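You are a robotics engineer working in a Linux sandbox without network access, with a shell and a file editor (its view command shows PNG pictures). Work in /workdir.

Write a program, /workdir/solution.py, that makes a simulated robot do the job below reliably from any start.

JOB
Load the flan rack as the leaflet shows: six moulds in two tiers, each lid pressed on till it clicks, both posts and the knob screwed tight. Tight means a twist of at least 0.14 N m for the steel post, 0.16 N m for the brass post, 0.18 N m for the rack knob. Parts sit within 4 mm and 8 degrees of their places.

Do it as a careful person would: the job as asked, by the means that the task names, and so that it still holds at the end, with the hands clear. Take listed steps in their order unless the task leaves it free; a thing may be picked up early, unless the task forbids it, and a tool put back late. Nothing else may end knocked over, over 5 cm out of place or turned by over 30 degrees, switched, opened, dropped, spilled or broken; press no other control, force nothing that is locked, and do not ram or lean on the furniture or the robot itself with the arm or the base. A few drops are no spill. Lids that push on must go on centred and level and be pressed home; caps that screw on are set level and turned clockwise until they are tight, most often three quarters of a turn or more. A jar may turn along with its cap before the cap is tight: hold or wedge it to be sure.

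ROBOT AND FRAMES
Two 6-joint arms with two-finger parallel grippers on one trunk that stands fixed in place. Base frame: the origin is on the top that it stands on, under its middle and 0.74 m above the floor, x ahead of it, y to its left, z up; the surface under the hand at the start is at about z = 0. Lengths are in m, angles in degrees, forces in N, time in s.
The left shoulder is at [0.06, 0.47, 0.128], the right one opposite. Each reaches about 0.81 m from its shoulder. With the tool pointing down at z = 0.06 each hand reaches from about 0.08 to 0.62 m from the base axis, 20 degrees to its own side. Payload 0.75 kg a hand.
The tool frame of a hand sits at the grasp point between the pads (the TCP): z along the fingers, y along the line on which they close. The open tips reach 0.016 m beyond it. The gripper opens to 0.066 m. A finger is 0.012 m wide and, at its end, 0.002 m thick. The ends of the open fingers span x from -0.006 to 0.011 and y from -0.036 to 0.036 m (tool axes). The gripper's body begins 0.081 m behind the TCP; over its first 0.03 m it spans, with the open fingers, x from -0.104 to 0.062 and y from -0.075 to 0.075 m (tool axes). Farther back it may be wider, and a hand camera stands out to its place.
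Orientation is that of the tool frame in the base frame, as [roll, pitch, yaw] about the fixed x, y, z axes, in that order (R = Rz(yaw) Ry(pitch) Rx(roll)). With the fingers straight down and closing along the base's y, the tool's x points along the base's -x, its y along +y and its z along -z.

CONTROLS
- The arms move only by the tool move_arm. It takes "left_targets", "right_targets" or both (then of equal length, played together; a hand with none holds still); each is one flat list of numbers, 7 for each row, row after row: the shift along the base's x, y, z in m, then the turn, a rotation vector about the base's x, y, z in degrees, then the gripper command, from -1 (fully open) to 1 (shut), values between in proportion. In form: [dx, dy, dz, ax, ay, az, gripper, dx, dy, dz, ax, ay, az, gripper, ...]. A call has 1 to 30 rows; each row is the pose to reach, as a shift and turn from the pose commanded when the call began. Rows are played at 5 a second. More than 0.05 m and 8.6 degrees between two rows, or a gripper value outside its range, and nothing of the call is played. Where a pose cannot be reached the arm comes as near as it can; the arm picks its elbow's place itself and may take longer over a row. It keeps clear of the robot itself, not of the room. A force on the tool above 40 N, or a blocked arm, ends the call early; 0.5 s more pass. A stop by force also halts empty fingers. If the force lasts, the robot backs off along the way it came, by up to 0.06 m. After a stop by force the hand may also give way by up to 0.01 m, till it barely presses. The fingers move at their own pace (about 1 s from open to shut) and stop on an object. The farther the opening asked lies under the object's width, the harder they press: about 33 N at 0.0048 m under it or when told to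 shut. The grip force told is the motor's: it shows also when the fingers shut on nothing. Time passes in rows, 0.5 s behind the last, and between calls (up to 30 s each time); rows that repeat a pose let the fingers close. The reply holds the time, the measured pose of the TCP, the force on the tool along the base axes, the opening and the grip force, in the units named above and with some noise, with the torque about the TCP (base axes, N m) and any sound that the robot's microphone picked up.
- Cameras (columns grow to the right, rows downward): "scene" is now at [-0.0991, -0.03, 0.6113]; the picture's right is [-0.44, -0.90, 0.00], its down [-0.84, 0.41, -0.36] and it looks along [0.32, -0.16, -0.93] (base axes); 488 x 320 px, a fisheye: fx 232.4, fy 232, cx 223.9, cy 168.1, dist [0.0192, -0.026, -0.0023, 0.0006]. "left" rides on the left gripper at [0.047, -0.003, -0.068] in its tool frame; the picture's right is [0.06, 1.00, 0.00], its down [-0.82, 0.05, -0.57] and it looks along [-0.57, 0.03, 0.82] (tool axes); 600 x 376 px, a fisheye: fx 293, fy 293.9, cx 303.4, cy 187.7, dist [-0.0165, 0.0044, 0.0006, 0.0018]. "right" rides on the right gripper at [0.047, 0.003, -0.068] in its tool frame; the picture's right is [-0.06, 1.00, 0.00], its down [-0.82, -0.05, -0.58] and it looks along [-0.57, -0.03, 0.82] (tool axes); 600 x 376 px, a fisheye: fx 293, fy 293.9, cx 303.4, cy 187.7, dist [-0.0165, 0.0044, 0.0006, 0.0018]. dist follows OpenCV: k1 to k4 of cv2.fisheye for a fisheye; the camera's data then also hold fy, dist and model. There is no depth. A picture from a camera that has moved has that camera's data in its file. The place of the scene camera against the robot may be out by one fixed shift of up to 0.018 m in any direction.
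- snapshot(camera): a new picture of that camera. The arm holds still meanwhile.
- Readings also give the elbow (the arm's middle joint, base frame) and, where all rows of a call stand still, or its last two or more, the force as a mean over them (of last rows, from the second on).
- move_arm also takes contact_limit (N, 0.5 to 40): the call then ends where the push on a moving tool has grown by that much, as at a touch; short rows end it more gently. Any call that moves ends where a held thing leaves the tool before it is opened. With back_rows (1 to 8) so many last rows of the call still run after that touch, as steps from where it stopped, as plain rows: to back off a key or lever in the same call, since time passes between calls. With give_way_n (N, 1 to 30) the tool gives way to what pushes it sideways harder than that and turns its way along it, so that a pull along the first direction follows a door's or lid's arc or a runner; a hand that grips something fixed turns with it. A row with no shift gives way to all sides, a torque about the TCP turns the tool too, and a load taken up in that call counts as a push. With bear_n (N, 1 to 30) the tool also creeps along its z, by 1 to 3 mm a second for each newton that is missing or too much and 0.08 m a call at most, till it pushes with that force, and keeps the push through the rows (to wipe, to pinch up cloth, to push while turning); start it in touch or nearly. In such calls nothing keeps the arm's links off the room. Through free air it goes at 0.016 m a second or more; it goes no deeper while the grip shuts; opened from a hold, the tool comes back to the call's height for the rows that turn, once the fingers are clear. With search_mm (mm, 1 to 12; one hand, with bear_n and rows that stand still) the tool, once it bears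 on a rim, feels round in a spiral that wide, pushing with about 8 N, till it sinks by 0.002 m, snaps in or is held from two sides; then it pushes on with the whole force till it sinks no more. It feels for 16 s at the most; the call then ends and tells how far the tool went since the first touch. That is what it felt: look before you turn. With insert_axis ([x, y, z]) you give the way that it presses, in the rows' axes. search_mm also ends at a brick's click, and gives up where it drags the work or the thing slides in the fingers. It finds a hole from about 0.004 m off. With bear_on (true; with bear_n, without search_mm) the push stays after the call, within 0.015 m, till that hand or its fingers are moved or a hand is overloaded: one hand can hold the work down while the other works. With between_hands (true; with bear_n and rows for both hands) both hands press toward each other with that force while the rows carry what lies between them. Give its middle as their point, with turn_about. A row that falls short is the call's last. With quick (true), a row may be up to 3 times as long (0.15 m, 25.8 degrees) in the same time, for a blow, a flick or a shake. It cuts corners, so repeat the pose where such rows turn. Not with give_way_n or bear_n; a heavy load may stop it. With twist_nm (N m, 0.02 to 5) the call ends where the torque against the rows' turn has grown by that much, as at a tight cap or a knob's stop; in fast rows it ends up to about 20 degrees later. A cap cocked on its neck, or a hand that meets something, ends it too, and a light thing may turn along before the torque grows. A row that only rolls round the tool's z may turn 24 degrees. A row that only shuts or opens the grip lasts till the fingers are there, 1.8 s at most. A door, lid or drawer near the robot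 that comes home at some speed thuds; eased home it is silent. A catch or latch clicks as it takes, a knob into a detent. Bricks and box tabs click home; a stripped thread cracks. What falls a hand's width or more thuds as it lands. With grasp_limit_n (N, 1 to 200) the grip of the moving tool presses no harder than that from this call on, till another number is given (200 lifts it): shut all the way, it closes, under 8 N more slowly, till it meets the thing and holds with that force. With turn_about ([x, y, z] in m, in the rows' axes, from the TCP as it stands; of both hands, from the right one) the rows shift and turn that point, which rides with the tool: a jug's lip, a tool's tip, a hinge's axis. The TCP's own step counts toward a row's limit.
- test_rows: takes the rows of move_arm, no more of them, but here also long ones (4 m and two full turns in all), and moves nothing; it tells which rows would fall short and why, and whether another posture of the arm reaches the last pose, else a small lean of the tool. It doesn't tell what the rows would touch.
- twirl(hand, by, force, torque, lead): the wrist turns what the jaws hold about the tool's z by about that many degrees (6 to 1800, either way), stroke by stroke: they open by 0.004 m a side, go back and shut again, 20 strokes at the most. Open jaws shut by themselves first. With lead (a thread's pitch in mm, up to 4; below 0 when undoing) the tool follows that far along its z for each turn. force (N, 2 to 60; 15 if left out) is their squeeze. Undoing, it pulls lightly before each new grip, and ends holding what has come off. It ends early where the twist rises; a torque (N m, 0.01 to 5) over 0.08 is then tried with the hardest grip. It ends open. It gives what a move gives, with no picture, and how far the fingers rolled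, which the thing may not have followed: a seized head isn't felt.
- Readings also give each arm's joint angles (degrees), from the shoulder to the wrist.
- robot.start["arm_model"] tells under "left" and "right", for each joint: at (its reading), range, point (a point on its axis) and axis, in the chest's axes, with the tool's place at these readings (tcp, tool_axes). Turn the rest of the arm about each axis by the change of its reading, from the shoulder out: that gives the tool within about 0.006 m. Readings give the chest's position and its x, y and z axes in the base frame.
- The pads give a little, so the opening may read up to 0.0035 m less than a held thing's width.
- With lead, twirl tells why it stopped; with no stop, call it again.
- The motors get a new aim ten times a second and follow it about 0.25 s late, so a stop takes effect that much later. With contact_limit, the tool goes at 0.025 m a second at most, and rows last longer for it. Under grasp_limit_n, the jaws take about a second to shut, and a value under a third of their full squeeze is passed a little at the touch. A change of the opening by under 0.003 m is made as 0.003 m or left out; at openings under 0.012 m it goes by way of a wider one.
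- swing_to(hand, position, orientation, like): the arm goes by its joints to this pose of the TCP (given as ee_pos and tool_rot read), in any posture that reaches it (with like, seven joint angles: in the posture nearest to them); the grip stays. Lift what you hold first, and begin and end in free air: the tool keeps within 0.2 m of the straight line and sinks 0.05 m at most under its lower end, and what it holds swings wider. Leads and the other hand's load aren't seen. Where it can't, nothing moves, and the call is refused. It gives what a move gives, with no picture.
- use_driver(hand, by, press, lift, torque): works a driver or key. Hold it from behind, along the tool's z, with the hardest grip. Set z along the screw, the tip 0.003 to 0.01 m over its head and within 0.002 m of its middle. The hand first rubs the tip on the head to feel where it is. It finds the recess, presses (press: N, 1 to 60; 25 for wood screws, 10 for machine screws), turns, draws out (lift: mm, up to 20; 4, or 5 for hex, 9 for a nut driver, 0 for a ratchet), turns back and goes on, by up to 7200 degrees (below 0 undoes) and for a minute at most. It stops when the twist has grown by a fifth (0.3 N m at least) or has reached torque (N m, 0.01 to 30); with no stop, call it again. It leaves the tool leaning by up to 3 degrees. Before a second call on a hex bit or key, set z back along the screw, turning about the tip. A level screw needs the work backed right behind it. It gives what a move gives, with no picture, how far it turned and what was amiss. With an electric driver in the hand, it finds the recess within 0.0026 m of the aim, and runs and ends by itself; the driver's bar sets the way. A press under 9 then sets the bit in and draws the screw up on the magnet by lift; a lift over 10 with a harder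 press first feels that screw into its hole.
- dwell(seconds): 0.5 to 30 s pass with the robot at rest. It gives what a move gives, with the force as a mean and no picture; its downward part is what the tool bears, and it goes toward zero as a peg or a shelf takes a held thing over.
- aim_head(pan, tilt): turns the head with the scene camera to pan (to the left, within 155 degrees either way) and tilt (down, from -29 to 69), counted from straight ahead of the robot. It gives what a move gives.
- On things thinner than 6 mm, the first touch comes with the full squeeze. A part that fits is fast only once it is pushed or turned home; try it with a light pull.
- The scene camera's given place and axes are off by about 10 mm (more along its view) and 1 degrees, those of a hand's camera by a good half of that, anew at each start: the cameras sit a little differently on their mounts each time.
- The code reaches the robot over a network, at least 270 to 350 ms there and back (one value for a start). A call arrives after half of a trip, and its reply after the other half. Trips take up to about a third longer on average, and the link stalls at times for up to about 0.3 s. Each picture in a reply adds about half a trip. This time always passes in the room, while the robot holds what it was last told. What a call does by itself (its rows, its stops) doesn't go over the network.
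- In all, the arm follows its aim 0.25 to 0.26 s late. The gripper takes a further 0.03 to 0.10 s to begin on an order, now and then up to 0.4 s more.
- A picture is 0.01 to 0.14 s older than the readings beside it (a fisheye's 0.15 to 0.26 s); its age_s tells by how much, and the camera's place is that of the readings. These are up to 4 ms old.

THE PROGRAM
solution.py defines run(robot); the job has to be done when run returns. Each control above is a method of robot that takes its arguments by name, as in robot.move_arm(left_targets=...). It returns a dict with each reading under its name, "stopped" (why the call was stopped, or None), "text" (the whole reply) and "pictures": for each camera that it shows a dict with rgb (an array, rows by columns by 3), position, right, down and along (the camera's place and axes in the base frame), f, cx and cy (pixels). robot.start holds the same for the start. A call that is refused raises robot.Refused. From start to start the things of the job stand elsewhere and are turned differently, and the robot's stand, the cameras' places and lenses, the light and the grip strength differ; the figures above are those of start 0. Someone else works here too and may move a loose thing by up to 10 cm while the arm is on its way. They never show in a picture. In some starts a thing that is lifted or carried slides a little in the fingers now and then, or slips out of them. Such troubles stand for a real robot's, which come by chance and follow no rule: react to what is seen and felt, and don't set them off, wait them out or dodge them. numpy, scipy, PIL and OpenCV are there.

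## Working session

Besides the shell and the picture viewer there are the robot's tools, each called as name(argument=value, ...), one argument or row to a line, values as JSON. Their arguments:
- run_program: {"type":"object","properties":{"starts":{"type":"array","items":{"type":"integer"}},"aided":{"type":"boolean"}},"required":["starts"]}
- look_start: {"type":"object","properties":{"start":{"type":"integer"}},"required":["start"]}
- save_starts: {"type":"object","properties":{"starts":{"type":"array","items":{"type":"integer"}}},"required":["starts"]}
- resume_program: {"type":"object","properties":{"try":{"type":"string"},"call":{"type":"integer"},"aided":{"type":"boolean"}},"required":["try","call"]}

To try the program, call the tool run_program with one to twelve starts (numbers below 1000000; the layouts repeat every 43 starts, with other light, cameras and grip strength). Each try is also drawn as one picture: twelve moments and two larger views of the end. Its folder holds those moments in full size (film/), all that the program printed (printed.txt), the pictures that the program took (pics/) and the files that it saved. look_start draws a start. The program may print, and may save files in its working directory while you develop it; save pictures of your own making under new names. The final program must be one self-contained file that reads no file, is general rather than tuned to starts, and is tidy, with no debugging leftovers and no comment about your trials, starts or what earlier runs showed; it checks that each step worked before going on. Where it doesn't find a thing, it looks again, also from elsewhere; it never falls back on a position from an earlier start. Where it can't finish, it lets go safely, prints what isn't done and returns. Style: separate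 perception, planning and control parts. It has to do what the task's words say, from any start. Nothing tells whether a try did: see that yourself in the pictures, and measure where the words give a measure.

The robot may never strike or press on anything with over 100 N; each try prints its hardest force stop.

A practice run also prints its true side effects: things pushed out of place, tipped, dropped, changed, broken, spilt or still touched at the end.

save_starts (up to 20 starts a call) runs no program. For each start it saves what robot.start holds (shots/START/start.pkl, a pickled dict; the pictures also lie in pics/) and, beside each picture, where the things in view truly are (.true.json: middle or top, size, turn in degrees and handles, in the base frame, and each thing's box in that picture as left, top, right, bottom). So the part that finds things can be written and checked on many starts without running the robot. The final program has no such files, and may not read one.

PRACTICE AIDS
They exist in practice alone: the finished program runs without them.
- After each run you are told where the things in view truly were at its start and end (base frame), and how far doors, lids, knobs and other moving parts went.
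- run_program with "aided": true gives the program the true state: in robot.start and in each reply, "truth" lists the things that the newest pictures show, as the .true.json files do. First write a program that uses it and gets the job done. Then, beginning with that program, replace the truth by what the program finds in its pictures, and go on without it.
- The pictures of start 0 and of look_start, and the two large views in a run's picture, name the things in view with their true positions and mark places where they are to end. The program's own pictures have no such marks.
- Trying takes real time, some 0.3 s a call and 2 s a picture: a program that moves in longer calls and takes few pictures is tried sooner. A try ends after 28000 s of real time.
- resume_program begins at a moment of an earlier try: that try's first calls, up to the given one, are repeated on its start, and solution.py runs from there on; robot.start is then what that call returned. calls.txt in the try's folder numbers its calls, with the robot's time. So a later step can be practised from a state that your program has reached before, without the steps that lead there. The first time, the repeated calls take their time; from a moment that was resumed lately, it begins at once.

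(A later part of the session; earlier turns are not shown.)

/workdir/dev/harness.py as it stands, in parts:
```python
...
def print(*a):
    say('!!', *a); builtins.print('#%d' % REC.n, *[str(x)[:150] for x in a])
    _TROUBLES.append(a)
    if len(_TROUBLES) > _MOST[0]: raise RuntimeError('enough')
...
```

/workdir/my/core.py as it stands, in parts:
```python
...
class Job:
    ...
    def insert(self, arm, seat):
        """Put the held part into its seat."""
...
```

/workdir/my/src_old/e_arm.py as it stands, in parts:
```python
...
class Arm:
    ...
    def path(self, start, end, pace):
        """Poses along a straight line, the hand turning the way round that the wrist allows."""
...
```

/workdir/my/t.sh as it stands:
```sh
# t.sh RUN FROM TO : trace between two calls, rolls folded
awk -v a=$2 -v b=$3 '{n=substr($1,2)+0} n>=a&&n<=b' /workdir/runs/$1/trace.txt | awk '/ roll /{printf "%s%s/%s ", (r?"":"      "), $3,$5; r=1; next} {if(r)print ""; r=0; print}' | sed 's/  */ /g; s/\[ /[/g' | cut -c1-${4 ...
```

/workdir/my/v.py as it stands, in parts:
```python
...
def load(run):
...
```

run_program(
  starts=[25,26,27,28,29,30,31],
  aided=true,
)

```text
start 25: the program ran to its end; ended at 1737 s after 1047 calls; force stops 0; side effects: none; picture: runs/040_start25/film.png
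truly, at the start (base frame, m): flan rack base middle [0.319, -0.063, 0.013], turned -86.0 degrees; flan mould middle [0.233, 0.34, 0.027], turned -90.0 degrees; flan mould middle [0.114, 0.255, 0.021], turned 122.0 degrees; flan mould middle [0.233, 0.16, 0.027], turned -90.0 degrees; flan mould middle [0.298, 0.1, 0.027], turned -90.0 degrees; flan mould middle [0.384, 0.1, 0.027], turned -90.0 degrees; flan mould middle [0.468, 0.1, 0.027], turned -90.0 degrees; rack shelf middle [0.406, 0.282, 0.013], turned -90.0 degrees; rack cover middle [0.406, -0.422, 0.013], turned -90.0 degrees; mould lid middle [0.263, -0.479, 0.017], turned -21.0 degrees; mould lid middle [0.233, -0.39, 0.017], turned -90.0 degrees; mould lid middle [0.11, -0.215, 0.011], turned -26.0 degrees; mould lid middle [0.298, -0.24, 0.017], turned -90.0 degrees; mould lid middle [0.384, -0.24, 0.017], turned -90.0 degrees; mould lid middle [0.468, -0.24, 0.017], turned -90.0 degrees; steel post middle [0.312, 0.168, 0.052], turned -90.0 degrees
truly, at the end (base frame, m): flan rack base middle [0.319, -0.063, 0.013], turned -86.0 degrees; flan mould middle [0.344, -0.015, 0.106], turned 128.0 degrees; flan mould middle [0.35, -0.111, 0.106], turned -95.0 degrees; flan mould middle [0.263, -0.067, 0.035], turned -96.0 degrees; flan mould middle [0.349, -0.11, 0.035], turned -145.0 degrees; flan mould middle [0.263, -0.068, 0.106], turned -104.0 degrees; rack shelf middle [0.319, -0.064, 0.089], turned -86.0 degrees; rack cover middle [0.319, -0.063, 0.16], turned -60.0 degrees; mould lid middle [0.344, -0.015, 0.132], turned 114.0 degrees; mould lid middle [0.263, -0.067, 0.062], turned -45.0 degrees; mould lid middle [0.349, -0.11, 0.062], turned -51.0 degrees; mould lid middle [0.35, -0.111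, 0.132], turned -37.0 degrees; mould lid middle [0.263, -0.068, 0.132], turned -44.0 degrees; steel post middle [0.319, -0.063, 0.06], turned 172.0 degrees; brass post middle [0.319, -0.063, 0.136], turned -76.0 degrees; rack knob middle [0.319, -0.063, 0.181], turned -91.0 degrees
#1047 The rack is loaded.

start 26: the program ran to its end; ended at 1974 s after 1200 calls; force stops 0; side effects: none; picture: runs/040_start26/film.png
truly, at the start (base frame, m): flan rack base middle [0.373, -0.071, 0.013], turned 179.0 degrees; flan mould middle [0.233, 0.34, 0.027], turned -90.0 degrees; flan mould middle [0.127, 0.253, 0.021], turned -11.0 degrees; flan mould middle [0.24, 0.261, 0.027], turned -42.0 degrees; flan mould middle [0.298, 0.1, 0.027], turned -90.0 degrees; flan mould middle [0.384, 0.1, 0.027], turned -90.0 degrees; flan mould middle [0.468, 0.1, 0.027], turned -90.0 degrees; rack shelf middle [0.406, 0.282, 0.013], turned -90.0 degrees; rack cover middle [0.406, -0.422, 0.013], turned -90.0 degrees; mould lid middle [0.233, -0.48, 0.017], turned -90.0 degrees; mould lid middle [0.233, -0.39, 0.017], turned -90.0 degrees; mould lid middle [0.034, -0.221, 0.011], turned 123.0 degrees; mould lid middle [0.283, -0.233, 0.017], turned 15.0 degrees; mould lid middle [0.384, -0.24, 0.017], turned -90.0 degrees; mould lid middle [0.468, -0.24, 0.017], turned -90.0 degrees; steel post middle [0.312, 0.168, 0.052], turned -90.0 degrees
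truly, at the end (base frame, m): flan rack base middle [0.376, -0.074, 0.013], turned 176.0 degrees; flan mould middle [0.325, -0.099, 0.035], turned -134.0 degrees; flan mould middle [0.327, -0.098, 0.106], turned -113.0 degrees; flan mould middle [0.379, -0.019, 0.035], turned -102.0 degrees; rack shelf middle [0.376, -0.073, 0.089], turned 176.0 degrees; rack cover middle [0.376, -0.074, 0.16], turned -67.0 degrees; mould lid middle [0.327, -0.098, 0.132], turned -36.0 degrees; mould lid middle [0.423, -0.104, 0.132], turned -105.0 degrees; mould lid middle [0.379, -0.019, 0.062], turned 99.0 degrees; mould lid middle [0.325, -0.099, 0.062], turned -64.0 degrees; rack knob middle [0.376, -0.074, 0.181], turned -80.0 degrees; lid tray middle [0.348, -0.36, 0.006], turned -90.0 degrees; yellow t-shirt middle [0.391, 0.518, 0.037], its own corners (two of the hem, then the upper outer ends) [[0.388, 0.522, 0.029], [0.397, 0.513, 0.006], [0.413, 0.587, 0.006], [0.402, 0.438, 0.026]], the middle of its top edge [0.453, 0.522, 0.01], 21% lying open; mould tray middle [0.348, 0.22, 0.006], turned -90.0 degrees; white wash basket middle [0.398, 0.525, 0.04], turned 0.0 degrees
#1200 The rack is loaded.

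start 27: the program ran to its end; ended at 1725 s after 1047 calls; force stops 0; side effects: none; picture: runs/040_start27/film.png
truly, at the start (base frame, m): flan rack base middle [0.305, -0.075, 0.013], turned -87.0 degrees; flan mould middle [0.233, 0.34, 0.027], turned -90.0 degrees; flan mould middle [0.235, 0.228, 0.027], turned -116.0 degrees; flan mould middle [0.113, 0.218, 0.021], turned -122.0 degrees; flan mould middle [0.306, 0.086, 0.027], turned 167.0 degrees; flan mould middle [0.384, 0.1, 0.027], turned -90.0 degrees; flan mould middle [0.468, 0.1, 0.027], turned -90.0 degrees; rack shelf middle [0.406, 0.282, 0.013], turned -90.0 degrees; rack cover middle [0.406, -0.422, 0.013], turned -90.0 degrees; mould lid middle [0.233, -0.48, 0.017], turned -90.0 degrees; mould lid middle [0.233, -0.39, 0.017], turned -90.0 degrees; mould lid middle [0.133, -0.339, 0.011], turned 95.0 degrees; mould lid middle [0.298, -0.24, 0.017], turned -90.0 degrees; mould lid middle [0.384, -0.24, 0.017], turned -90.0 degrees; mould lid middle [0.468, -0.24, 0.017], turned -90.0 degrees; steel post middle [0.312, 0.168, 0.052], turned -90.0 degrees
truly, at the end (base frame, m): flan rack base middle [0.305, -0.075, 0.013], turned -87.0 degrees; flan mould middle [0.33, -0.026, 0.106], turned -116.0 degrees; flan mould middle [0.249, -0.078, 0.035], turned -133.0 degrees; flan mould middle [0.335, -0.123, 0.106], turned -120.0 degrees; flan mould middle [0.336, -0.122, 0.035], turned 150.0 degrees; flan mould middle [0.33, -0.025, 0.035], turned -99.0 degrees; flan mould middle [0.249, -0.079, 0.106], turned -97.0 degrees; rack shelf middle [0.305, -0.076, 0.089], turned -87.0 degrees; rack cover middle [0.305, -0.074, 0.16], turned -58.0 degrees; mould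 lid middle [0.335, -0.123, 0.132], turned -18.0 degrees; mould lid middle [0.336, -0.122, 0.062], turned -68.0 degrees; mould lid middle [0.249, -0.079, 0.132], turned 46.0 degrees; mould lid middle [0.249, -0.078, 0.062], turned -77.0 degrees; steel post middle [0.305, -0.075, 0.06], turned -72.0 degrees; brass post middle [0.305, -0.075, 0.136], turned 150.0 degrees; rack knob middle [0.305, -0.075, 0.181], turned -62.0 degrees
#1047 The rack is loaded.

start 28: the program ran to its end; ended at 1778 s after 1061 calls; force stops 0; side effects: none; picture: runs/040_start28/film.png
truly, at the start (base frame, m): flan rack base middle [0.326, -0.065, 0.013], turned -89.0 degrees; flan mould middle [0.233, 0.34, 0.027], turned -90.0 degrees; flan mould middle [0.248, 0.178, 0.027], turned -158.0 degrees; flan mould middle [0.154, 0.167, 0.021], turned 22.0 degrees; flan mould middle [0.285, 0.086, 0.027], turned -166.0 degrees; flan mould middle [0.384, 0.1, 0.027], turned -90.0 degrees; flan mould middle [0.468, 0.1, 0.027], turned -90.0 degrees; rack shelf middle [0.406, 0.282, 0.013], turned -90.0 degrees; rack cover middle [0.406, -0.422, 0.013], turned -90.0 degrees; mould lid middle [0.233, -0.48, 0.017], turned -90.0 degrees; mould lid middle [0.233, -0.39, 0.017], turned -90.0 degrees; mould lid middle [0.152, -0.133, 0.011], turned 1.0 degrees; mould lid middle [0.271, -0.23, 0.017], turned 113.0 degrees; mould lid middle [0.384, -0.24, 0.017], turned -90.0 degrees; mould lid middle [0.468, -0.24, 0.017], turned -90.0 degrees; steel post middle [0.312, 0.168, 0.052], turned -90.0 degrees
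truly, at the end (base frame, m): flan rack base middle [0.326, -0.066, 0.013], turned -89.0 degrees; flan mould middle [0.354, -0.114, 0.106], turned -121.0 degrees; flan mould middle [0.27, -0.067, 0.035], turned -168.0 degrees; flan mould middle [0.353, -0.017, 0.106], turned 23.0 degrees; flan mould middle [0.354, -0.114, 0.035], turned 176.0 degrees; flan mould middle [0.27, -0.066, 0.106], turned -105.0 degrees; rack shelf middle [0.326, -0.066, 0.089], turned -89.0 degrees; rack cover middle [0.326, -0.065, 0.16], turned -62.0 degrees; mould lid middle [0.353, -0.017, 0.132], turned -11.0 degrees; mould lid middle [0.354, -0.114, 0.132], turned 0.0 degrees; mould lid middle [0.354, -0.114, 0.062], turned 115.0 degrees; mould lid middle [0.27, -0.067, 0.062], turned -60.0 degrees; mould lid middle [0.27, -0.066, 0.132], turned -50.0 degrees; steel post middle [0.326, -0.066, 0.06], turned -93.0 degrees; brass post middle [0.326, -0.066, 0.136], turned -86.0 degrees; rack knob middle [0.326, -0.066, 0.181], turned -74.0 degrees
#1061 The rack is loaded.

start 29: the program ran to its end; ended at 2137 s after 1284 calls; force stops 0; side effects: none; picture: runs/040_start29/film.png
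truly, at the start (base frame, m): flan rack base middle [0.232, -0.055, 0.013], turned -89.0 degrees; flan mould middle [0.233, 0.34, 0.027], turned -90.0 degrees; flan mould middle [0.146, 0.247, 0.021], turned 109.0 degrees; flan mould middle [0.233, 0.16, 0.027], turned -90.0 degrees; flan mould middle [0.314, 0.104, 0.027], turned -178.0 degrees; flan mould middle [0.384, 0.1, 0.027], turned -90.0 degrees; flan mould middle [0.468, 0.1, 0.027], turned -90.0 degrees; rack shelf middle [0.406, 0.282, 0.013], turned -90.0 degrees; rack cover middle [0.406, -0.422, 0.013], turned -90.0 degrees; mould lid middle [0.233, -0.48, 0.017], turned -90.0 degrees; mould lid middle [0.233, -0.39, 0.017], turned -90.0 degrees; mould lid middle [0.11, -0.321, 0.011], turned -6.0 degrees; mould lid middle [0.298, -0.24, 0.017], turned -90.0 degrees; mould lid middle [0.384, -0.24, 0.017], turned -90.0 degrees; mould lid middle [0.468, -0.24, 0.017], turned -90.0 degrees; steel post middle [0.312, 0.168, 0.052], turned -90.0 degrees
truly, at the end (base frame, m): flan rack base middle [0.232, -0.056, 0.013], turned -89.0 degrees; flan mould middle [0.259, -0.007, 0.035], turned -118.0 degrees; flan mould middle [0.26, -0.105, 0.035], turned 112.0 degrees; flan mould middle [0.26, -0.105, 0.106], turned -99.0 degrees; flan mould middle [0.26, -0.008, 0.106], turned 154.0 degrees; flan mould middle [0.176, -0.057, 0.035], turned -128.0 degrees; flan mould middle [0.176, -0.057, 0.106], turned -107.0 degrees; rack shelf middle [0.232, -0.057, 0.089], turned -89.0 degrees; rack cover middle [0.232, -0.056, 0.16], turned -37.0 degrees; mould lid middle [0.26, -0.105, 0.132], turned -20.0 degrees; mould lid middle [0.26, -0.105, 0.062], turned -49.0 degrees; mould lid middle [0.176,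 -0.057, 0.132], turned -5.0 degrees; mould lid middle [0.176, -0.057, 0.062], turned -59.0 degrees; mould lid middle [0.259, -0.007, 0.062], turned -98.0 degrees; mould lid middle [0.26, -0.008, 0.132], turned -39.0 degrees; steel post middle [0.232, -0.056, 0.06], turned -152.0 degrees
#962 Trouble: the knob does not find its way in.
#1284 The rack is loaded.

start 30: the program ran to its end; ended at 1902 s after 1110 calls; force stops 0; side effects: none; picture: runs/040_start30/film.png
truly, at the start (base frame, m): flan rack base middle [0.343, -0.07, 0.013], turned 7.0 degrees; flan mould middle [0.245, 0.342, 0.027], turned -121.0 degrees; flan mould middle [0.155, 0.248, 0.021], turned -105.0 degrees; flan mould middle [0.161, 0.164, 0.021], turned 86.0 degrees; flan mould middle [0.269, 0.085, 0.027], turned 83.0 degrees; flan mould middle [0.384, 0.1, 0.027], turned -90.0 degrees; flan mould middle [0.468, 0.1, 0.027], turned -90.0 degrees; rack shelf middle [0.406, 0.282, 0.013], turned -90.0 degrees; rack cover middle [0.406, -0.422, 0.013], turned -90.0 degrees; mould lid middle [0.233, -0.48, 0.017], turned -90.0 degrees; mould lid middle [0.233, -0.39, 0.017], turned -90.0 degrees; mould lid middle [0.233, -0.3, 0.017], turned -90.0 degrees; mould lid middle [0.298, -0.24, 0.017], turned -90.0 degrees; mould lid middle [0.384, -0.24, 0.017], turned -90.0 degrees; mould lid middle [0.468, -0.24, 0.017], turned -90.0 degrees; steel post middle [0.312, 0.168, 0.052], turned -90.0 degrees
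truly, at the end (base frame, m): flan rack base middle [0.343, -0.07, 0.013], turned 7.0 degrees; flan mould middle [0.347, -0.127, 0.106], turned -177.0 degrees; flan mould middle [0.39, -0.04, 0.106], turned -133.0 degrees; flan mould middle [0.291, -0.049, 0.035], turned 93.0 degrees; flan mould middle [0.388, -0.037, 0.035], turned 69.0 degrees; flan mould middle [0.35, -0.126, 0.035], turned -153.0 degrees; flan mould middle [0.293, -0.046, 0.106], turned -136.0 degrees; rack shelf middle [0.343, -0.071, 0.089], turned -116.0 degrees; rack cover middle [0.343, -0.071, 0.16], turned -75.0 degrees; mould lid middle [0.291, -0.049, 0.062], turned -43.0 degrees; mould lid middle [0.347, -0.127, 0.132], turned -57.0 degrees; mould lid middle [0.35, -0.126, 0.062], turned -83.0 degrees; mould lid middle [0.293, -0.046, 0.132], turned -76.0 degrees; brass post middle [0.343, -0.07, 0.136], turned -148.0 degrees; rack knob middle [0.343, -0.07, 0.181], turned -81.0 degrees; lid tray middle [0.348, -0.36, 0.006], turned -90.0 degrees
#624 Trouble: the mould is not where it was seen.
#1110 The rack is loaded.

start 31: the program ran to its end; ended at 3526 s after 1431 calls; force stops 0; side effects: none; picture: runs/040_start31/film.png
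truly, at the start (base frame, m): flan rack base middle [0.28, -0.071, 0.013], turned -85.0 degrees; flan mould middle [0.233, 0.34, 0.027], turned -90.0 degrees; flan mould middle [0.087, 0.255, 0.021], turned 65.0 degrees; flan mould middle [0.233, 0.203, 0.027], turned 95.0 degrees; flan mould middle [0.256, 0.084, 0.027], turned 86.0 degrees; flan mould middle [0.375, 0.129, 0.027], turned -24.0 degrees; flan mould middle [0.468, 0.1, 0.027], turned -90.0 degrees; rack shelf middle [0.406, 0.282, 0.013], turned -90.0 degrees; rack cover middle [0.406, -0.422, 0.013], turned -90.0 degrees; mould lid middle [0.233, -0.48, 0.017], turned -90.0 degrees; mould lid middle [0.233, -0.39, 0.017], turned -90.0 degrees; mould lid middle [0.02, -0.305, 0.011], turned -113.0 degrees; mould lid middle [0.298, -0.24, 0.017], turned -90.0 degrees; mould lid middle [0.384, -0.24, 0.017], turned -90.0 degrees; mould lid middle [0.468, -0.24, 0.017], turned -90.0 degrees; steel post middle [0.312, 0.168, 0.052], turned -90.0 degrees
truly, at the end (base frame, m): flan rack base middle [0.276, -0.072, 0.013], turned -83.0 degrees; flan mould middle [0.299, -0.021, 0.035], turned -114.0 degrees; flan mould middle [0.31, -0.117, 0.035], turned 44.0 degrees; flan mould middle [0.229, -0.037, 0.039], turned 79.0 degrees; flan mould middle [0.145, -0.019, 0.024], turned 52.0 degrees; flan mould middle [0.375, 0.129, 0.027], turned -24.0 degrees; flan mould middle [0.468, 0.1, 0.027], turned -90.0 degrees; rack shelf middle [0.406, 0.282, 0.013], turned -90.0 degrees; rack cover middle [0.406, -0.422, 0.013], turned -90.0 degrees; mould lid middle [0.233, -0.48, 0.017], turned -90.0 degrees; mould lid middle [0.233, -0.39, 0.017], turned -90.0 degrees; mould lid middle [0.02, -0.305,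 0.011], turned -113.0 degrees; mould lid middle [0.298, -0.24, 0.017], turned -90.0 degrees; mould lid middle [0.384, -0.24, 0.017], turned -90.0 degrees; mould lid middle [0.468, -0.24, 0.017], turned -90.0 degrees; steel post middle [0.312, 0.168, 0.052], turned -90.0 degrees
#80 Trouble: the right arm was stopped: stopped in row 8 (right hand): the held thing left the tool; the commanded pose is now the measured one.
#435 Trouble: the mould does not go into its seat.
#1431 Not done: put on a mould, put on a lid, put on a lid, put on a lid, put on a steel post, put on a shelf, put on a brass post, put on a mould, put on a
```

View /workdir/runs/040_start31/film.png

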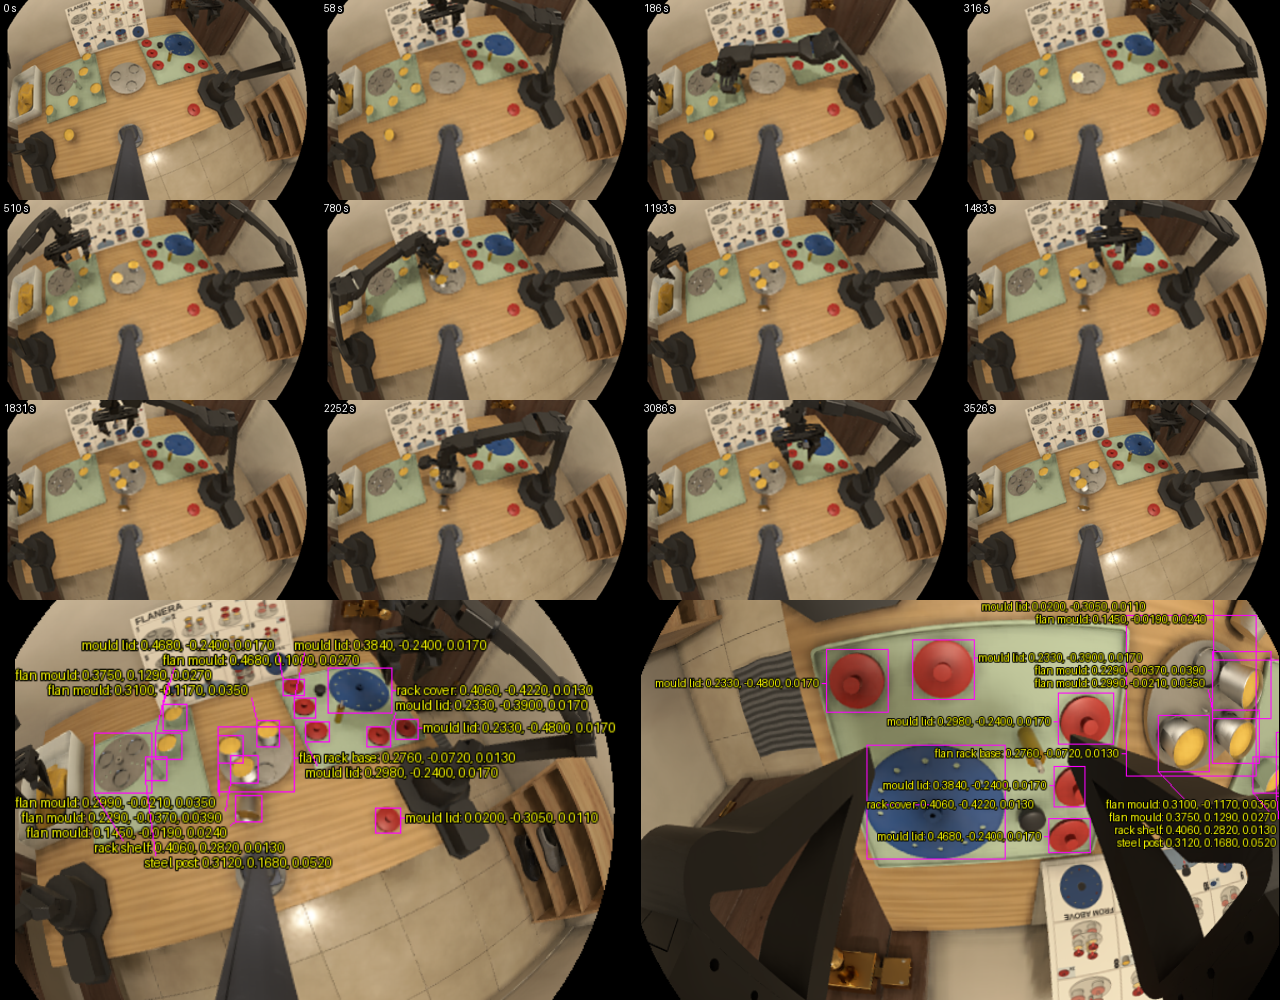

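```bash
cd /workdir; sh my/t.sh 040_start31 60 620 | grep -v "settle\| dip\|sight_rack" | cut -c1-420
```

```text
#65 stock cover [404. -426. 6.]; shelf [412. 280. 6.]; mould [376. 126. 6.]; mould [256. 82. 6.]; mould [234. 202. 6.]; mould [470. 98. 6.]; mould [234. 338. 6.]; mould [88. 256. 0.]; lid [298. -242. 
#65 === t 146 cpu 34 put on a mould 17
#65 choose right mould at [256. 82. 6.] lean 8 yaw 70 cost 24 spot None seat [313. -118.7 14.2]
#68 preview seat shift [0. 0. -0.]
#70 sight mould shot 70 sup 0.65 47 d [1. -0.1 -1.8] [-0.2 0.1 -0. ]
#72 sight mould shot 72 sup 0.62 45 d [0.2 -0.2 0.7] [-0.2 0.1 -0. ]
#78 shut gap 51.80 N 13.20
#79 took right mould at [259.2 81.7 4.9] lean 8 yaw 70 cost 24 true [257. 86.] z 24.0 tilt 0 yaw 85.0
#80 > move_arm stopped in row 8 (right hand): the held thing left the tool; the commanded pose is now the measured one
#80 !! Trouble: the right arm was stopped: stopped in row 8 (right hand): the held thing left the tool; the commanded pose is now the measured one.
#124 stock cover [404. -426. 6.]; shelf [412. 278. 6.]; mould [470. 98. 6.]; mould [376. 126. 6.]; mould [234. 202. 6.]; mould [234. 338. 6.]; mould [90. 256. 0.]; lid [298. -242. 6.]; lid [468. -242.
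#124 === t 293 cpu 55 put on a mould 17
#124 choose left mould at [90. 256. 0.] lean 0 yaw -80 cost 0 spot [146. 0.] seat [311.8 -116.9 12.7]
#127 sight mould shot 127 sup 0.81 58 d [-0.4 -4.3 0.3] [-0.2 -0.1 0. ]
#129 sight mould shot 129 sup 0.75 54 d [0.2 -0.4 -0.6] [-0.1 0.2 0. ]
#133 shut gap 50.20 N 16.00
#134 took left mould at [87.8 255.3 -0.3] lean 0 yaw -80 cost 0 true [86. 254.] z 25.0 tilt 0 yaw 66.0
#134 laying home [146. 0. 0.] tilt 0
#136 sight_held mould shot 136 sup 0.69 59 d [0.3 -1.1 -0.9] [-0.4 -0.6 0. ]
#138 release: foot [146. 0.8 -1.2] tilt 0.1 q [78.9 30.4 83.1 1.1 66.8 -2.6] true [146. 0.] z 0.0 tilt 0 yaw 66.0
#141 laid down [('flan mould', 20)]
#183 stock cover [406. -424. 6.]; shelf [412. 280. 6.]; mould [376. 126. 6.]; mould [234. 338. 6.]; mould [470. 98. 6.]; mould [234. 202. 6.]; mould [146. 0. 0.]; lid [386. -242. 6.]; lid [300. -242. 
#183 === t 435 cpu 76 put on a mould 17
#183 choose right mould at [146. 0. 0.] lean 0 yaw 80 cost 0 spot None seat [312.6 -118.2 15.3]
#185 preview seat shift [0. -0. 0.]
#187 sight mould shot 187 sup 0.68 49 d [0.4 -0.7 -1.9] [-0.2 -0.1 -0. ]
#189 sight mould shot 189 sup 0.57 41 d [-0.4 -0.4 1. ] [-0.1 -0. -0. ]
#193 shut gap 49.90 N 16.30
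#194 took right mould at [148.1 -1. -0.9] lean 0 yaw 80 cost 0 true [147. 0.] z 22.0 tilt 0 yaw 66.0
#196 sight_held mould shot 196 sup 0.52 43 d [0.5 -0.1 1.3] [-0.4 -1.4 0. ]
#200 lowered [-0.9 0.2 0.2] [] 
#200 release: foot [311.9 -119.8 13.7] tilt 1.1 q [53.7 22.6 93.6 3. 64.5 -2.3] true [312. -116.] z 14.0 tilt 1 yaw 42.0 r 55.2 ang 0.4 dyaw 127.0 base [280. -71.] -85.0
#205 sight mould shot 205 sup 0.75 54 d [-0.6 -0.1 0.1] [-0.1 -0.1 0. ]
#205 sight_seated_mould seated shot 205 sup 0.65 47 d [-0.6 -0. 0.1] [-0. -0. 0.]
#205 placed true [312. -116.] z 14.0 tilt 0 yaw 42.0 r 55.2 ang 0.4 dyaw 127.0 base [280. -71.] -85.0
#247 stock cover [406. -426. 6.]; shelf [412. 282. 6.]; mould [376. 126. 6.]; mould [470. 98. 6.]; mould [232. 202. 6.]; mould [234. 338. 6.]; lid [384. -242. 6.]; lid [298. -242. 6.]; lid [468. -242.
#247 === t 581 cpu 95 put on a mould 16
#247 choose left mould at [232. 202. 6.] lean 0 yaw -60 cost 0 spot None seat [302.4 -20.6 12.9]
#250 preview seat shift [0. -0. 0.]
#252 sight mould shot 252 sup 0.79 57 d [-0.8 -1.5 -0.2] [0.3 0.1 0. ]
#254 sight mould shot 254 sup 0.78 56 d [-0.1 0.2 0.1] [0.1 -0.2 0. ]
#260 shut gap 50.90 N 12.60
#261 took left mould at [233.1 202.6 5.9] lean 0 yaw -60 cost 0 true [233. 203.] z 30.0 tilt 0 yaw 95.0
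#263 sight_held mould shot 263 sup 0.77 66 d [0.2 -0.4 -0.1] [0. -0.5 -0. ]
#332 sight_held mould shot 332 sup 0.83 69 d [-0.3 0.2 1.8] [0.2 0.5 -0. ]
#396 sight_held mould shot 396 sup 0.76 63 d [0.1 0.2 0.1] [0.3 -0.2 -0. ]
#435 !! Trouble: the mould does not go into its seat.
#479 stock cover [404. -426. 6.]; shelf [412. 280. 6.]; mould [470. 98. 6.]; mould [376. 126. 6.]; mould [234. 338. 6.]; lid [298. -242. 6.]; lid [384. -242. 6.]; lid [470. -242. 6.]; lid [232. -392. 
#479 === t 966 cpu 126 put on a mould 16
#479 choose left mould at [234. 338. 6.] lean 0 yaw -40 cost 0 spot None seat [296.4 -25.1 15.4]
#482 preview seat shift [-0. 0. 0.]
#484 sight mould shot 484 sup 0.75 54 d [-0.4 -0.9 0.1] [0.1 0.1 -0. ]
#486 sight mould shot 486 sup 0.71 51 d [0. 0.1 0.4] [-0.2 -0.1 -0. ]
#490 shut gap 50.60 N 12.80
#491 took left mould at [233.6 339.3 6.5] lean 0 yaw -40 cost 0 true [233. 340.] z 30.0 tilt 0 yaw -90.0
#493 sight_held mould shot 493 sup 0.74 63 d [-0.3 0. -0.6] [0.3 -0. -0. ]
#502 lowered [-1.4 -0. 0.9] [] 
#502 release: foot [296.5 -21.1 13.1] tilt 1.2 q [63.3 44.9 54.3 1.6 81.5 -1.1] true [298. -21.] z 14.0 tilt 0 yaw -114.0 r 55.5 ang -0.3 dyaw -31.0 base [276. -72.] -83.0
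#507 sight mould shot 507 sup 0.83 60 d [-0.5 0.1 1.1] [0.2 0. -0. ]
#507 sight_seated_mould seated shot 507 sup 0.72 52 d [-0.3 -0.3 0.5] [-0. -0. 0.]
#507 placed true [299. -21.] z 14.0 tilt 0 yaw -114.0 r 55.9 ang -1.3 dyaw -31.0 base [276. -72.] -83.0
#548 stock cover [406. -426. 6.]; shelf [412. 282. 6.]; mould [376. 126. 6.]; mould [470. 98. 6.]; lid [386. -242. 6.]; lid [298. -242. 6.]; lid [470. -242. 6.]; lid [234. -392. 6.]; lid [234. -484. 6
#548 === t 1131 cpu 153 put on a mould 15
#548 choose right mould at [152. -20. 0.] lean 0 yaw 100 cost 1 spot None seat [221.5 -81.4 15.4]
#550 preview seat shift [-0. 0. 0.]
#552 sight mould shot 552 sup 0.00 0 d [4. -4. 1.5] [0. 0. 0.]
#552 search_fallen mould shot 552 sup 0.67 57 d [13.9 -8.1 21.7] [-105.6 22.3 122. ]
#552 refound [146.9 -19.8 -5.1] axis [-90.9 39.1 14.2] q [78.4 21.9 85.6 1.2 71.2 -20.4] true [145. -19.] z -15.0 tilt 83 yaw 52.0
#594 stock cover [404. -426. 6.]; shelf [412. 282. 6.]; mould [376. 126. 6.]; mould [470. 98. 6.]; lid [384. -242. 6.]; lid [298. -242. 6.]; lid [468. -242. 6.]; lid [234. -392. 6.]; lid [232. -484. 6
#594 === t 1260 cpu 181 put on a mould 15
#594 choose right mould at [146. -16. 0.] lean 0 yaw 80 cost 0 spot None seat [220.9 -80.2 12.8]
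#596 preview seat shift [0. 0. 0.]
#598 sight mould shot 598 sup 0.00 0 d [-2. -1. 4.5] [0. 0. 0.]
#598 search_fallen mould shot 598 sup 0.84 71 d [19.1 -11.7 21.3] [-103. 20.6 123.6]
#598 refound [146.1 -19.7 -5.3] axis [-90.6 38.2 18.1] q [79.5 22.6 84.3 1. 72. 0.8] true [145. -19.] z -15.0 tilt 83 yaw 52.0
```

```bash
cd /workdir && cat my/drops.py; cat my/v.py; grep -l "left the tool\|has left the hand" runs/*/trace.txt | tr '\n' ' '; echo; cat dev/drop_test.py; cat dev/drop3.py; cat src/b_picture.py
```

```text
import sys,re,glob; sys.path.insert(0,'/workdir/my')
from v import load
import numpy as np
np.set_printoptions(precision=0,suppress=True,linewidth=200)
for d in sorted(glob.glob('/workdir/runs/0*')):
    try: txt=open(d+'/trace.txt').read()
    except OSError: continue
    run=d.split('/')[-1]
    if sys.argv[1:] and run<sys.argv[1]: continue
    hits=[int(m[1]) for m in re.finditer(r'#(\d+) +> move_arm.*left the tool',txt)]+[int(m[1]) for m in re.finditer(r'#(\d+) !!.*has left the hand',txt)]
    if not hits: continue
    L,C=load(run)
    for n in hits:
        took=[m for m in re.finditer(r'#(\d+) +took (\w+) ([a-z ]+) at (\[[^\]]*\])',txt) if int(m[1])<=n]
        if not took: continue
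        t=took[-1]; c=C[n]; s=t[2]; rows=np.reshape(c['kw'].get(s+'_targets',[0]*7),(-1,7))
        base=[x for k in C if k<n for x in (C[k].get('r') or {}).get('truth',[]) if x['name']=='flan rack base']
        p=np.array(c['r'][s+'_ee_pos'])
        row=re.search(r'row (\d+)',c['r']['text'])
        print(run,n,t[3],'calls after take',n-int(t[1]),'row',row and row[1],'of',len(rows),'from',t[4],'at',p*1e3,'dist to base %.0f'%(1e3*np.hypot(*(p-base[-1]['centre'])[:2])) if base else '')
"""v.py RUN shots [cols zoom [x0,y0,x1,y1]] : pictures (turned upright) with the fitted edges."""
import os,sys,pickle,cv2,numpy as np
sys.path.insert(0,'/workdir/my')
def load(run):
    out=[]
    with open('/workdir/runs/%s/log.pkl'%run,'rb') as f:
        while True:
            try: x=pickle.load(f)
            except Exception: break
            out.append(x)
    os.makedirs('/workdir/runs/%s/pics' % run, exist_ok=True); files = sorted((f for f in os.listdir('/workdir/runs/%s/pics' % run) if f.endswith('.png') and not f.startswith('000')), key=lambda f: int(f.split('_')[0]))
    shots = [p for x in out if x['kind'] == 'call' for p in ((x.get('r') or {}).get('pictures') or {}).values() if 'path' not in p]
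    for p, f in zip(shots[::-1], files[::-1]): p['path'] = '/workdir/runs/%s/pics/%s' % (run, f)
    return out,{l['n']:l for l in out if l['kind']=='call'}
def data_of(C,n):
    p=list(C[n]['r']['pictures'].values())[0]
    return dict(p,rgb=cv2.imread(p['path'])[...,::-1])
def sheet(ims,cols,out='/workdir/my/a.png'):
    h=max(i.shape[0] for i in ims); w=max(i.shape[1] for i in ims)
    ims=[cv2.copyMakeBorder(i,0,h-i.shape[0],0,w-i.shape[1],0) for i in ims]
    while len(ims)%cols: ims.append(0*ims[0])
    cv2.imwrite(out,np.vstack([np.hstack(ims[i:i+cols]) for i in range(0,len(ims),cols)]))
def draw(rgb,sets,label,zoom,box=None):
    x0,y0,x1,y1=box or (0,0,rgb.shape[1],rgb.shape[0])
    im=cv2.resize(np.ascontiguousarray(rgb[y0:y1,x0:x1,::-1]).astype(np.float32),None,fx=zoom,fy=zoom,interpolation=cv2.INTER_CUBIC).clip(0,255)
    im=(255*(im/255)**.8).astype(np.uint8)
    for px,col in zip(sets,[(255,255,0),(255,0,255),(0,255,0),(0,255,255)]*9):
        for u in (px-[x0,y0]+.5)*zoom-.5: cv2.circle(im,tuple(u.round().astype(int).clip(-9999,9999).tolist()),1,col,-1)
    im=np.ascontiguousarray(im[::-1,::-1]); cv2.putText(im,label,(4,16),0,.55,(0,255,255),2); return im
if __name__=='__main__':
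    a=sys.argv; ims=[]; zoom=float(a[4]) if len(a)>4 else 1.1; box=tuple(map(int,a[5].split(','))) if len(a)>5 else None; logs={}
    for item in a[2].split(','):
        run,n=(a[1]+item.split(':')[0],item.split(':')[1]) if ':' in item else (a[1],item)
        bare=n.endswith('b'); n=int(n.rstrip('b'))
        if run not in logs: logs[run]=load(run)
        L,C=logs[run]; F=[] if bare else [l for l in L if l['kind']=='fit' and l['shot']==n]
        ims.append(draw(data_of(C,n)['rgb'],[l['pixels'] for l in F],item+' '+' '.join('%.2f'%l['fit'][1] for l in F),zoom,box))
    sheet(ims,int(a[3]) if len(a)>3 else 3)
runs/010_start0/trace.txt runs/017_start1/trace.txt runs/017_start4/trace.txt runs/017_start6/trace.txt runs/021_start14/trace.txt runs/022_start4/trace.txt runs/029_start46/trace.txt runs/029_start55/trace.txt runs/034_start46/trace.txt runs/036_start90/trace.txt runs/040_start31/trace.txt 


_MOST[0] = 11
LEAFLET[:] = [MOULD, STEEL, SHELF, BRASS, COVER, KNOB]
_DROPS = {MOULD: (62, 0.03), STEEL: (24, 0.01), BRASS: (28, 0.012), COVER: None, KNOB: (62, 0.045)}
_take = Job.take
def _dropping(job, arm, thing, target, into_seat):
    move = _take(job, arm, thing, target, into_seat)
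    if thing.kind not in _DROPS: return move
    how = _DROPS.pop(thing.kind); rng = np.random.default_rng(int(abs(job.rack.base.position[0]) * 1e6) + len(_DROPS))
    if how is None:
        other = min((t for t in job.loose if t.kind in (KNOB, LID)), key=lambda t: flat_distance(t.position, thing.position))
        way = (other.position - thing.position) * [1, 1, 0]; far = np.linalg.norm(way)
        arm.move(raised(arm.tool, 0.015)); arm.move(pose(way * (far - 0.07) / far) @ arm.tool)
        arm.aim_fingers(arm.gap + 8 * MM); arm.held = None; arm.move(raised(arm.tool, 0.004))
    else:
        arm.move(raised(arm.tool, how[1]), 20 * MM)
        for _ in range(200):
            yaw = rng.uniform(-np.pi, np.pi); axis = heading(yaw)
            if how[0] > 40: axis = arm.tool[:3, 1] * rng.choice([-1, 1])
            tool = pose(arm.tool[:3, 3] + rng.uniform(-1, 1, 3) * [0.01, 0.01, 0], rot(axis * how[0] * DEG) @ arm.tool[:3, :3])
            if np.isfinite(pose_costs(arm.kin, tool[None], arm.points(), job.obstacles(), 0.04)[0]): break
        else: return move
        if lift_needed(tool[None], hand_points(FULL_GAP), job.obstacles(), 5 * MM)[0] > 0:
            tool = raised(tool, lift_needed(tool[None], hand_points(FULL_GAP), job.obstacles(), 5 * MM)[0]); arm.move(pose(tool[:3, 3], arm.tool[:3, :3]))
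        arm.move(tool)
        arm.aim_fingers(min(arm.gap + 14 * MM, FULL_GAP)); arm.held = None; arm.move(raised(arm.tool, 0.004))
    arm.aim_fingers(FULL_GAP); arm.move(raised(arm.tool, 0.04), 10 * MM); arm.look()
    say('dropped', thing.kind.name, arm.sounds[-1:], _true_text(job, thing))
    raise Trouble('test drop')
Job.take = _dropping

_MOST[0] = 15
PATIENCE = 12
_DROPS = {SHELF: 3, COVER: 2}
_ARMED, _DROPPED = [], []
_rng = []
def _arm_drop(job, r, move):
    if not _rng: _rng.append(np.random.default_rng(int(abs(job.rack.base.position[0]) * 1e6)))
    if _DROPS.get(move.thing.kind) and not job.out_of_order(move.thing): _ARMED[:] = [move.thing]
_after(Job, 'take', _arm_drop)
_send = Arm.send
def _dropping(s, steps, aim, **options):
    if not (_ARMED and s.held is _ARMED[0] and len(steps) > 7):
        return _send(s, steps, aim, **options)
    away = np.array([flat_distance(s.tool[:3, 3] + step[:3], JOB[0].rack.base.position) for step in steps])
    want = _rng[0].uniform(0.05, 0.15)
    if away.min() > 0.04: return _send(s, steps, aim, **options)
    thing = _ARMED.pop(); _DROPS[thing.kind] -= 1
    k = max(int(np.argmax(away < want)) - 1, 0)
    steps = list(steps[:k + 1]) + [steps[k]] * 2
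    rows = np.array([[*step[:3], *step[3:] / DEG, s.grip] for step in steps])[:k + 3]
    rows[k:, 6] = 1 - 2 * (s.gap + 9 * MM) / FULL_GAP
    s.read(s.robot.move_arm(**{s.side + '_targets': rows.ravel().tolist()})); s.guess_aim()
    at = nudged(s.kin.forward(s.aim), np.zeros(6))[:3, 3]
    say('DROP', thing.kind.name, 'row', k, 'of', len(steps), 'hand', at / MM, 'from base %.0f' % (flat_distance(at, JOB[0].rack.base.position) / MM), s.sounds[-1:])
    _DROPPED[:] = [thing.kind]
    raise Trouble('test drop')
Arm.send = _dropping
_SEEN = {}
def _remember(s, p):
    for t in REC.truth: _SEEN[t['name']] = (REC.n, t)
_after(Arm, 'look', _remember)
def _landed(job, r, pictures):
    if _DROPPED:
        kind = _DROPPED.pop(); n, t = _SEEN.get(_TRUE.get(kind.name, kind.name), (0, None)); b = _SEEN['flan rack base'][1]
        say('LANDED', kind.name, 'seen', n, t and (np.array(t['centre']) / MM, 'tilt', t['tilt'], 'from base %.0f' % (flat_distance(t['centre'], b['centre']) / MM)), 'base', np.array(b['centre']) / MM, b['yaw'],
            'believed', [x.position / MM for x in job.loose if x.kind is kind])
_after(Job, 'note_stock', _landed)


# ======================================================================================
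# Perception: pictures and edge fitting
# ======================================================================================
Edges = namedtuple('Edges', 'points along outward channel sign strength')
Fit = namedtuple('Fit', 'pose support matches spread')


class Picture:
    """A fisheye picture with the pose of its camera (x right, y down, z along the view)."""

    def __init__(self, data, camera=None, joints=None, gap=None):
        self.camera, self.joints, self.gap = camera, joints, gap
        self.rgb = data['rgb'].astype(np.float32)
        self.focal = np.array([data['f'], data.get('fy', data['f'])])
        self.centre = np.array([data['cx'], data['cy']])
        self.dist = np.array(data['dist'], float)
        axes = np.array([data['right'], data['down'], data['along']], float).T
        self.pose = pose(data['position'], Rotation.from_matrix(axes).as_matrix())
        self.channels = {}
        self.hidden = np.zeros(self.rgb.shape[:2], np.float32)

    def pixels(self, points):
        """Pixels of points given in the camera's frame."""
        radius = np.maximum(np.hypot(points[..., 0], points[..., 1]), 1e-9)
        angle = np.arctan2(radius, points[..., 2])
        bent = angle * (1 + angle ** 2 * np.polyval(self.dist[::-1], np.minimum(angle, 1.4) ** 2))
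        return points[..., :2] * (bent / radius)[..., None] * self.focal + self.centre

    def project(self, points):
        return self.pixels(apply(inverse(self.pose), points))

    def channel(self, name):
        if name not in self.channels:
            red, green, blue = self.rgb.transpose(2, 0, 1)
            total = red + green + blue + 30
            self.channels[name] = {
                'colour': lambda: self.rgb,
                'light': lambda: total / 300,
                'shade': lambda: np.log(total),
                'red': lambda: 3 * (red - green) / total,
                'yellow': lambda: (6 * green - red - 5 * blue) / total,
                'warm': lambda: 3 * (red - blue) / total,
                'tint': lambda: np.maximum(self.channel('yellow'), self.channel('red')),
                'lively': lambda: self.channel('shade') + self.channel('yellow'),
            }[name]()
        return self.channels[name]

    def softened(self, name):
        if (name, 'soft') not in self.channels:
            self.channels[name, 'soft'] = cv2.GaussianBlur(self.channel(name), (0, 0), 1.1)
        return self.channels[name, 'soft']

    def sample(self, image, pixels):
        grid = pixels.reshape(-1, pixels.shape[-2], 2).astype(np.float32)
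        values = cv2.remap(image, grid[..., 0], grid[..., 1], cv2.INTER_LINEAR,
                           borderMode=cv2.BORDER_REPLICATE)
        return values.reshape(pixels.shape[:-1] + image.shape[2:])

    def shows(self, pixels):
        """Which pixels lie inside the lens's image and are not behind the fingers."""
        height, width = self.hidden.shape
        inside = np.all((pixels > 3) & (pixels < [width - 4, height - 4]), axis=-1)
        inside &= np.linalg.norm((pixels - self.centre) / self.focal, axis=-1) < 1.04
        return inside & (self.sample(self.hidden, pixels) < 0.01)

    def find_edges(self, frame, edges, reach):
        """Search across each model edge; gives the pixels found, their normals and masks."""
        local = inverse(self.pose) @ frame
        at = self.pixels(apply(local, edges.points))
        along = self.pixels(apply(local, edges.points + 1e-4 * edges.along)) - at
        along /= np.linalg.norm(along, axis=1)[:, None] + 1e-12
        normal = along[:, ::-1] * [1, -1]
        outward = self.pixels(apply(local, edges.points + 1e-4 * edges.outward)) - at
        normal *= np.where((outward * normal).sum(1) < 0, -1, 1)[:, None]
        offsets = np.arange(-reach - 2, reach + 2.01, 0.5)
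        grid = at[:, None] + offsets[None, :, None] * normal[:, None]
        image = self.channel(edges.channel)
        profile = sum(self.sample(image, grid + side * along[:, None])
                      for side in (-1.5, -0.5, 0.5, 1.5)) / 4
        slope = 2 * gaussian_filter1d(profile, 1.6, axis=1, order=1, mode='nearest')
        if edges.channel == 'colour':
            slope = np.linalg.norm(slope, axis=2) / (profile.mean((1, 2))[:, None] + 10)
        slope = slope * edges.sign if edges.sign else np.abs(slope)
        merit = slope * np.exp(-0.5 * (offsets / (1.2 * reach)) ** 2)
        best = merit[:, 4:-4].argmax(1) + 4
        before, peak, after = (slope[np.arange(len(at)), best + k] for k in (-1, 0, 1))
        fine = np.clip(0.5 * (before - after) / (before - 2 * peak + after - 1e-12), -0.5, 0.5)
        found = at + (offsets[best] + 0.5 * fine)[:, None] * normal
        visible = self.shows(at)
        good = (peak >= np.maximum(before, after)) & (peak > edges.strength)
        return found, normal, visible & good & self.shows(found), visible


def circle_edges(radius, height, channel, sign, strength, count=72, centre=(0, 0)):
    outward = heading(np.arange(count) * 2 * np.pi / count)
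    points = radius * outward + [centre[0], centre[1], height]
    return Edges(points, np.cross(UP, outward), outward, channel, sign, strength)


def line_edges(start, end, outward, channel, sign, strength, count=12, margin=0.1):
    start, end = np.array(start, float), np.array(end, float)
    points = start + np.linspace(margin, 1 - margin, count)[:, None] * (end - start)
    along = np.tile((end - start) / np.linalg.norm(end - start), (count, 1))
    return Edges(points, along, np.tile(outward, (count, 1)), channel, sign, strength)


def only(edges, keep):
    return edges._replace(points=edges.points[keep], along=edges.along[keep],
                          outward=edges.outward[keep])


def facing(edges, eye):
    """How squarely each edge's outward side faces the eye, seen from above (tangent of the angle)."""
    sight = eye - edges.points
    return (sight * edges.outward).sum(1) / np.maximum(np.abs(sight[:, 2]), 1e-6)


def fit_edges(picture, model, guess, sigma, reaches, covered=None):
    """Fit a pose so that the model's edges lie on those in the picture.

    model(eye) lists the edges seen from a point in the model's frame; sigma is how far the
    pose may lie from the guess; covered(points) tells which points other parts hide.
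    """
    step, to_camera = np.zeros(6), inverse(picture.pose)
    for reach in reaches:
        frame = nudged(guess, step)
        matches, visible = [], 0
        for edges in model(apply(inverse(frame), picture.pose[:3, 3])):
            if covered is not None and len(edges.points):
                edges = only(edges, ~covered(apply(frame, edges.points)))
            if len(edges.points):
                found, normal, good, shown = picture.find_edges(frame, edges, reach)
                matches.append(np.hstack([edges.points, found, normal])[good])
                visible += shown.sum()
        if sum(map(len, matches)) < 8:
            return Fit(guess, 0.0, 0, sigma)
        points, found, normal = np.split(np.vstack(matches), [3, 5], axis=1)

        def misses(change):
            seen = picture.pixels(apply(to_camera @ nudged(guess, change), points))
            return ((seen - found) * normal).sum(1)

        for scale in np.maximum(reach * np.array([0.6, 0.35, 0.2, 0.12, 0.12]), 0.35):
            miss = misses(step)
            slopes = np.array([misses(step + 1e-6 * unit) - miss for unit in np.eye(6)]).T / 1e-6
            weight = 1 / (1 + (miss / scale) ** 2) / max(scale, 0.6) ** 2
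            information = slopes.T @ (slopes * weight[:, None])
            step = step - np.linalg.solve(information + np.diag(sigma ** -2.0),
                                          slopes.T @ (weight * miss) + step / sigma ** 2)
    close = (np.abs(misses(step)) < 0.9).sum()
    spread = np.sqrt(np.diag(np.linalg.inv(information + np.diag(sigma ** -2.0))))
    return Fit(nudged(guess, step), close / max(visible, 1), close, spread)


def sigmas(flat, height, tilt, turn=1e-6):
    return np.array([flat, flat, height, tilt, tilt, turn], float)
```

```bash
cd /workdir && cat > /tmp/q.py <<'E'
import sys; sys.path.insert(0,'/workdir/my')
from v import load
L,C=load('040_start31')
for n in range(78,125):
    c=C[n]; r=c['r']
    ms=[(t['centre'],t['tilt'],t['foot_top_z']) for t in r.get('truth',[]) if t['name']=='flan mould' and abs(t['centre'][1]-0.0)<0.09]
    print(n,c['name'],c['kw'].get('camera',''),r.get('t'),r.get('left_ee_pos'),r.get('right_ee_pos'),ms if n<84 else '')
E
python /tmp/q.py
```

```text
78 move_arm  195.5 [0.2184, 0.3697, 0.24] [0.2549, 0.0894, 0.0511] [([0.257, 0.086, 0.027], 0, [0.006, 0.048])]
79 move_arm  197.6 [0.2184, 0.3697, 0.2401] [0.2553, 0.0896, 0.0691] [([0.257, 0.086, 0.045], 0, [0.024, 0.066])]
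80 move_arm  200.5 [0.2187, 0.3696, 0.2402] [0.3006, -0.0673, 0.0934] [([0.271, -0.025, 0.041], 20, [0.009, 0.073])]
81 swing_to  201.6 [0.2186, 0.3697, 0.2402] [0.2998, -0.0681, 0.0935] [([0.271, -0.025, 0.041], 20, [0.009, 0.073])]
82 move_arm  203.5 [0.2186, 0.3697, 0.2402] [0.3007, -0.0679, 0.0936] [([0.271, -0.025, 0.041], 20, [0.009, 0.073])]
83 move_arm  207.9 [0.2186, 0.3698, 0.2402] [0.2185, -0.3636, 0.2421] [([0.271, -0.025, 0.041], 20, [0.009, 0.073])]
84 move_arm  211.0 [0.3546, 0.4198, 0.2432] [0.2184, -0.3637, 0.2428] 
85 snapshot left None None None 
86 move_arm  214.2 [0.4461, 0.3257, 0.2518] [0.2186, -0.3637, 0.2432] 
87 snapshot left None None None 
88 move_arm  218.2 [0.3756, 0.1217, 0.2485] [0.2187, -0.3635, 0.2435] 
89 snapshot left None None None 
90 move_arm  221.3 [0.2758, 0.1135, 0.25] [0.2188, -0.3635, 0.2437] 
91 snapshot left None None None 
92 move_arm  224.8 [0.3044, 0.2699, 0.2502] [0.2188, -0.3636, 0.244] 
93 snapshot left None None None 
94 move_arm  228.1 [0.1975, 0.1902, 0.2465] [0.219, -0.3637, 0.2443] 
95 snapshot left None None None 
96 move_arm  235.4 [0.1531, 0.2521, 0.2494] [0.219, -0.3638, 0.2446] 
97 move_arm  236.6 [0.1564, 0.2497, 0.2449] [0.219, -0.3638, 0.2446] 
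98 snapshot left None None None 
99 move_arm  244.0 [0.1322, 0.3311, 0.2512] [0.2191, -0.3639, 0.2448] 
100 move_arm  245.2 [0.1365, 0.3305, 0.2446] [0.2191, -0.364, 0.2451] 
101 snapshot left None None None 
102 move_arm  248.7 [0.2232, 0.4386, 0.2503] [0.2191, -0.364, 0.2451] 
103 snapshot left None None None 
104 move_arm  251.7 [0.2227, 0.3711, 0.2387] [0.2191, -0.364, 0.2452] 
105 move_arm  254.8 [0.223, 0.3708, 0.2392] [0.3582, -0.4173, 0.2495] 
106 snapshot right None None None 
107 move_arm  258.1 [0.2232, 0.3707, 0.2394] [0.4444, -0.3124, 0.2529] 
108 snapshot right None None None 
109 move_arm  262.0 [0.2234, 0.3704, 0.2399] [0.3729, -0.1164, 0.2513] 
110 snapshot right None None None 
111 move_arm  265.2 [0.2238, 0.3701, 0.2403] [0.2691, -0.105, 0.2499] 
112 snapshot right None None None 
113 move_arm  268.7 [0.2239, 0.3699, 0.2406] [0.3037, -0.2643, 0.2524] 
114 snapshot right None None None 
115 move_arm  272.0 [0.224, 0.3697, 0.2407] [0.1925, -0.1855, 0.2488] 
116 snapshot right None None None 
117 move_arm  279.3 [0.2238, 0.3698, 0.2408] [0.1505, -0.2474, 0.2516] 
118 move_arm  280.5 [0.2238, 0.3697, 0.2408] [0.1519, -0.2448, 0.2477] 
119 snapshot right None None None 
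120 move_arm  287.8 [0.2238, 0.3695, 0.2409] [0.1323, -0.3265, 0.2502] 
121 move_arm  289.1 [0.2238, 0.3695, 0.2409] [0.1331, -0.3232, 0.248] 
122 snapshot right None None None 
123 move_arm  292.6 [0.2238, 0.3694, 0.2409] [0.2277, -0.4346, 0.2513] 
124 snapshot right None None None 
```

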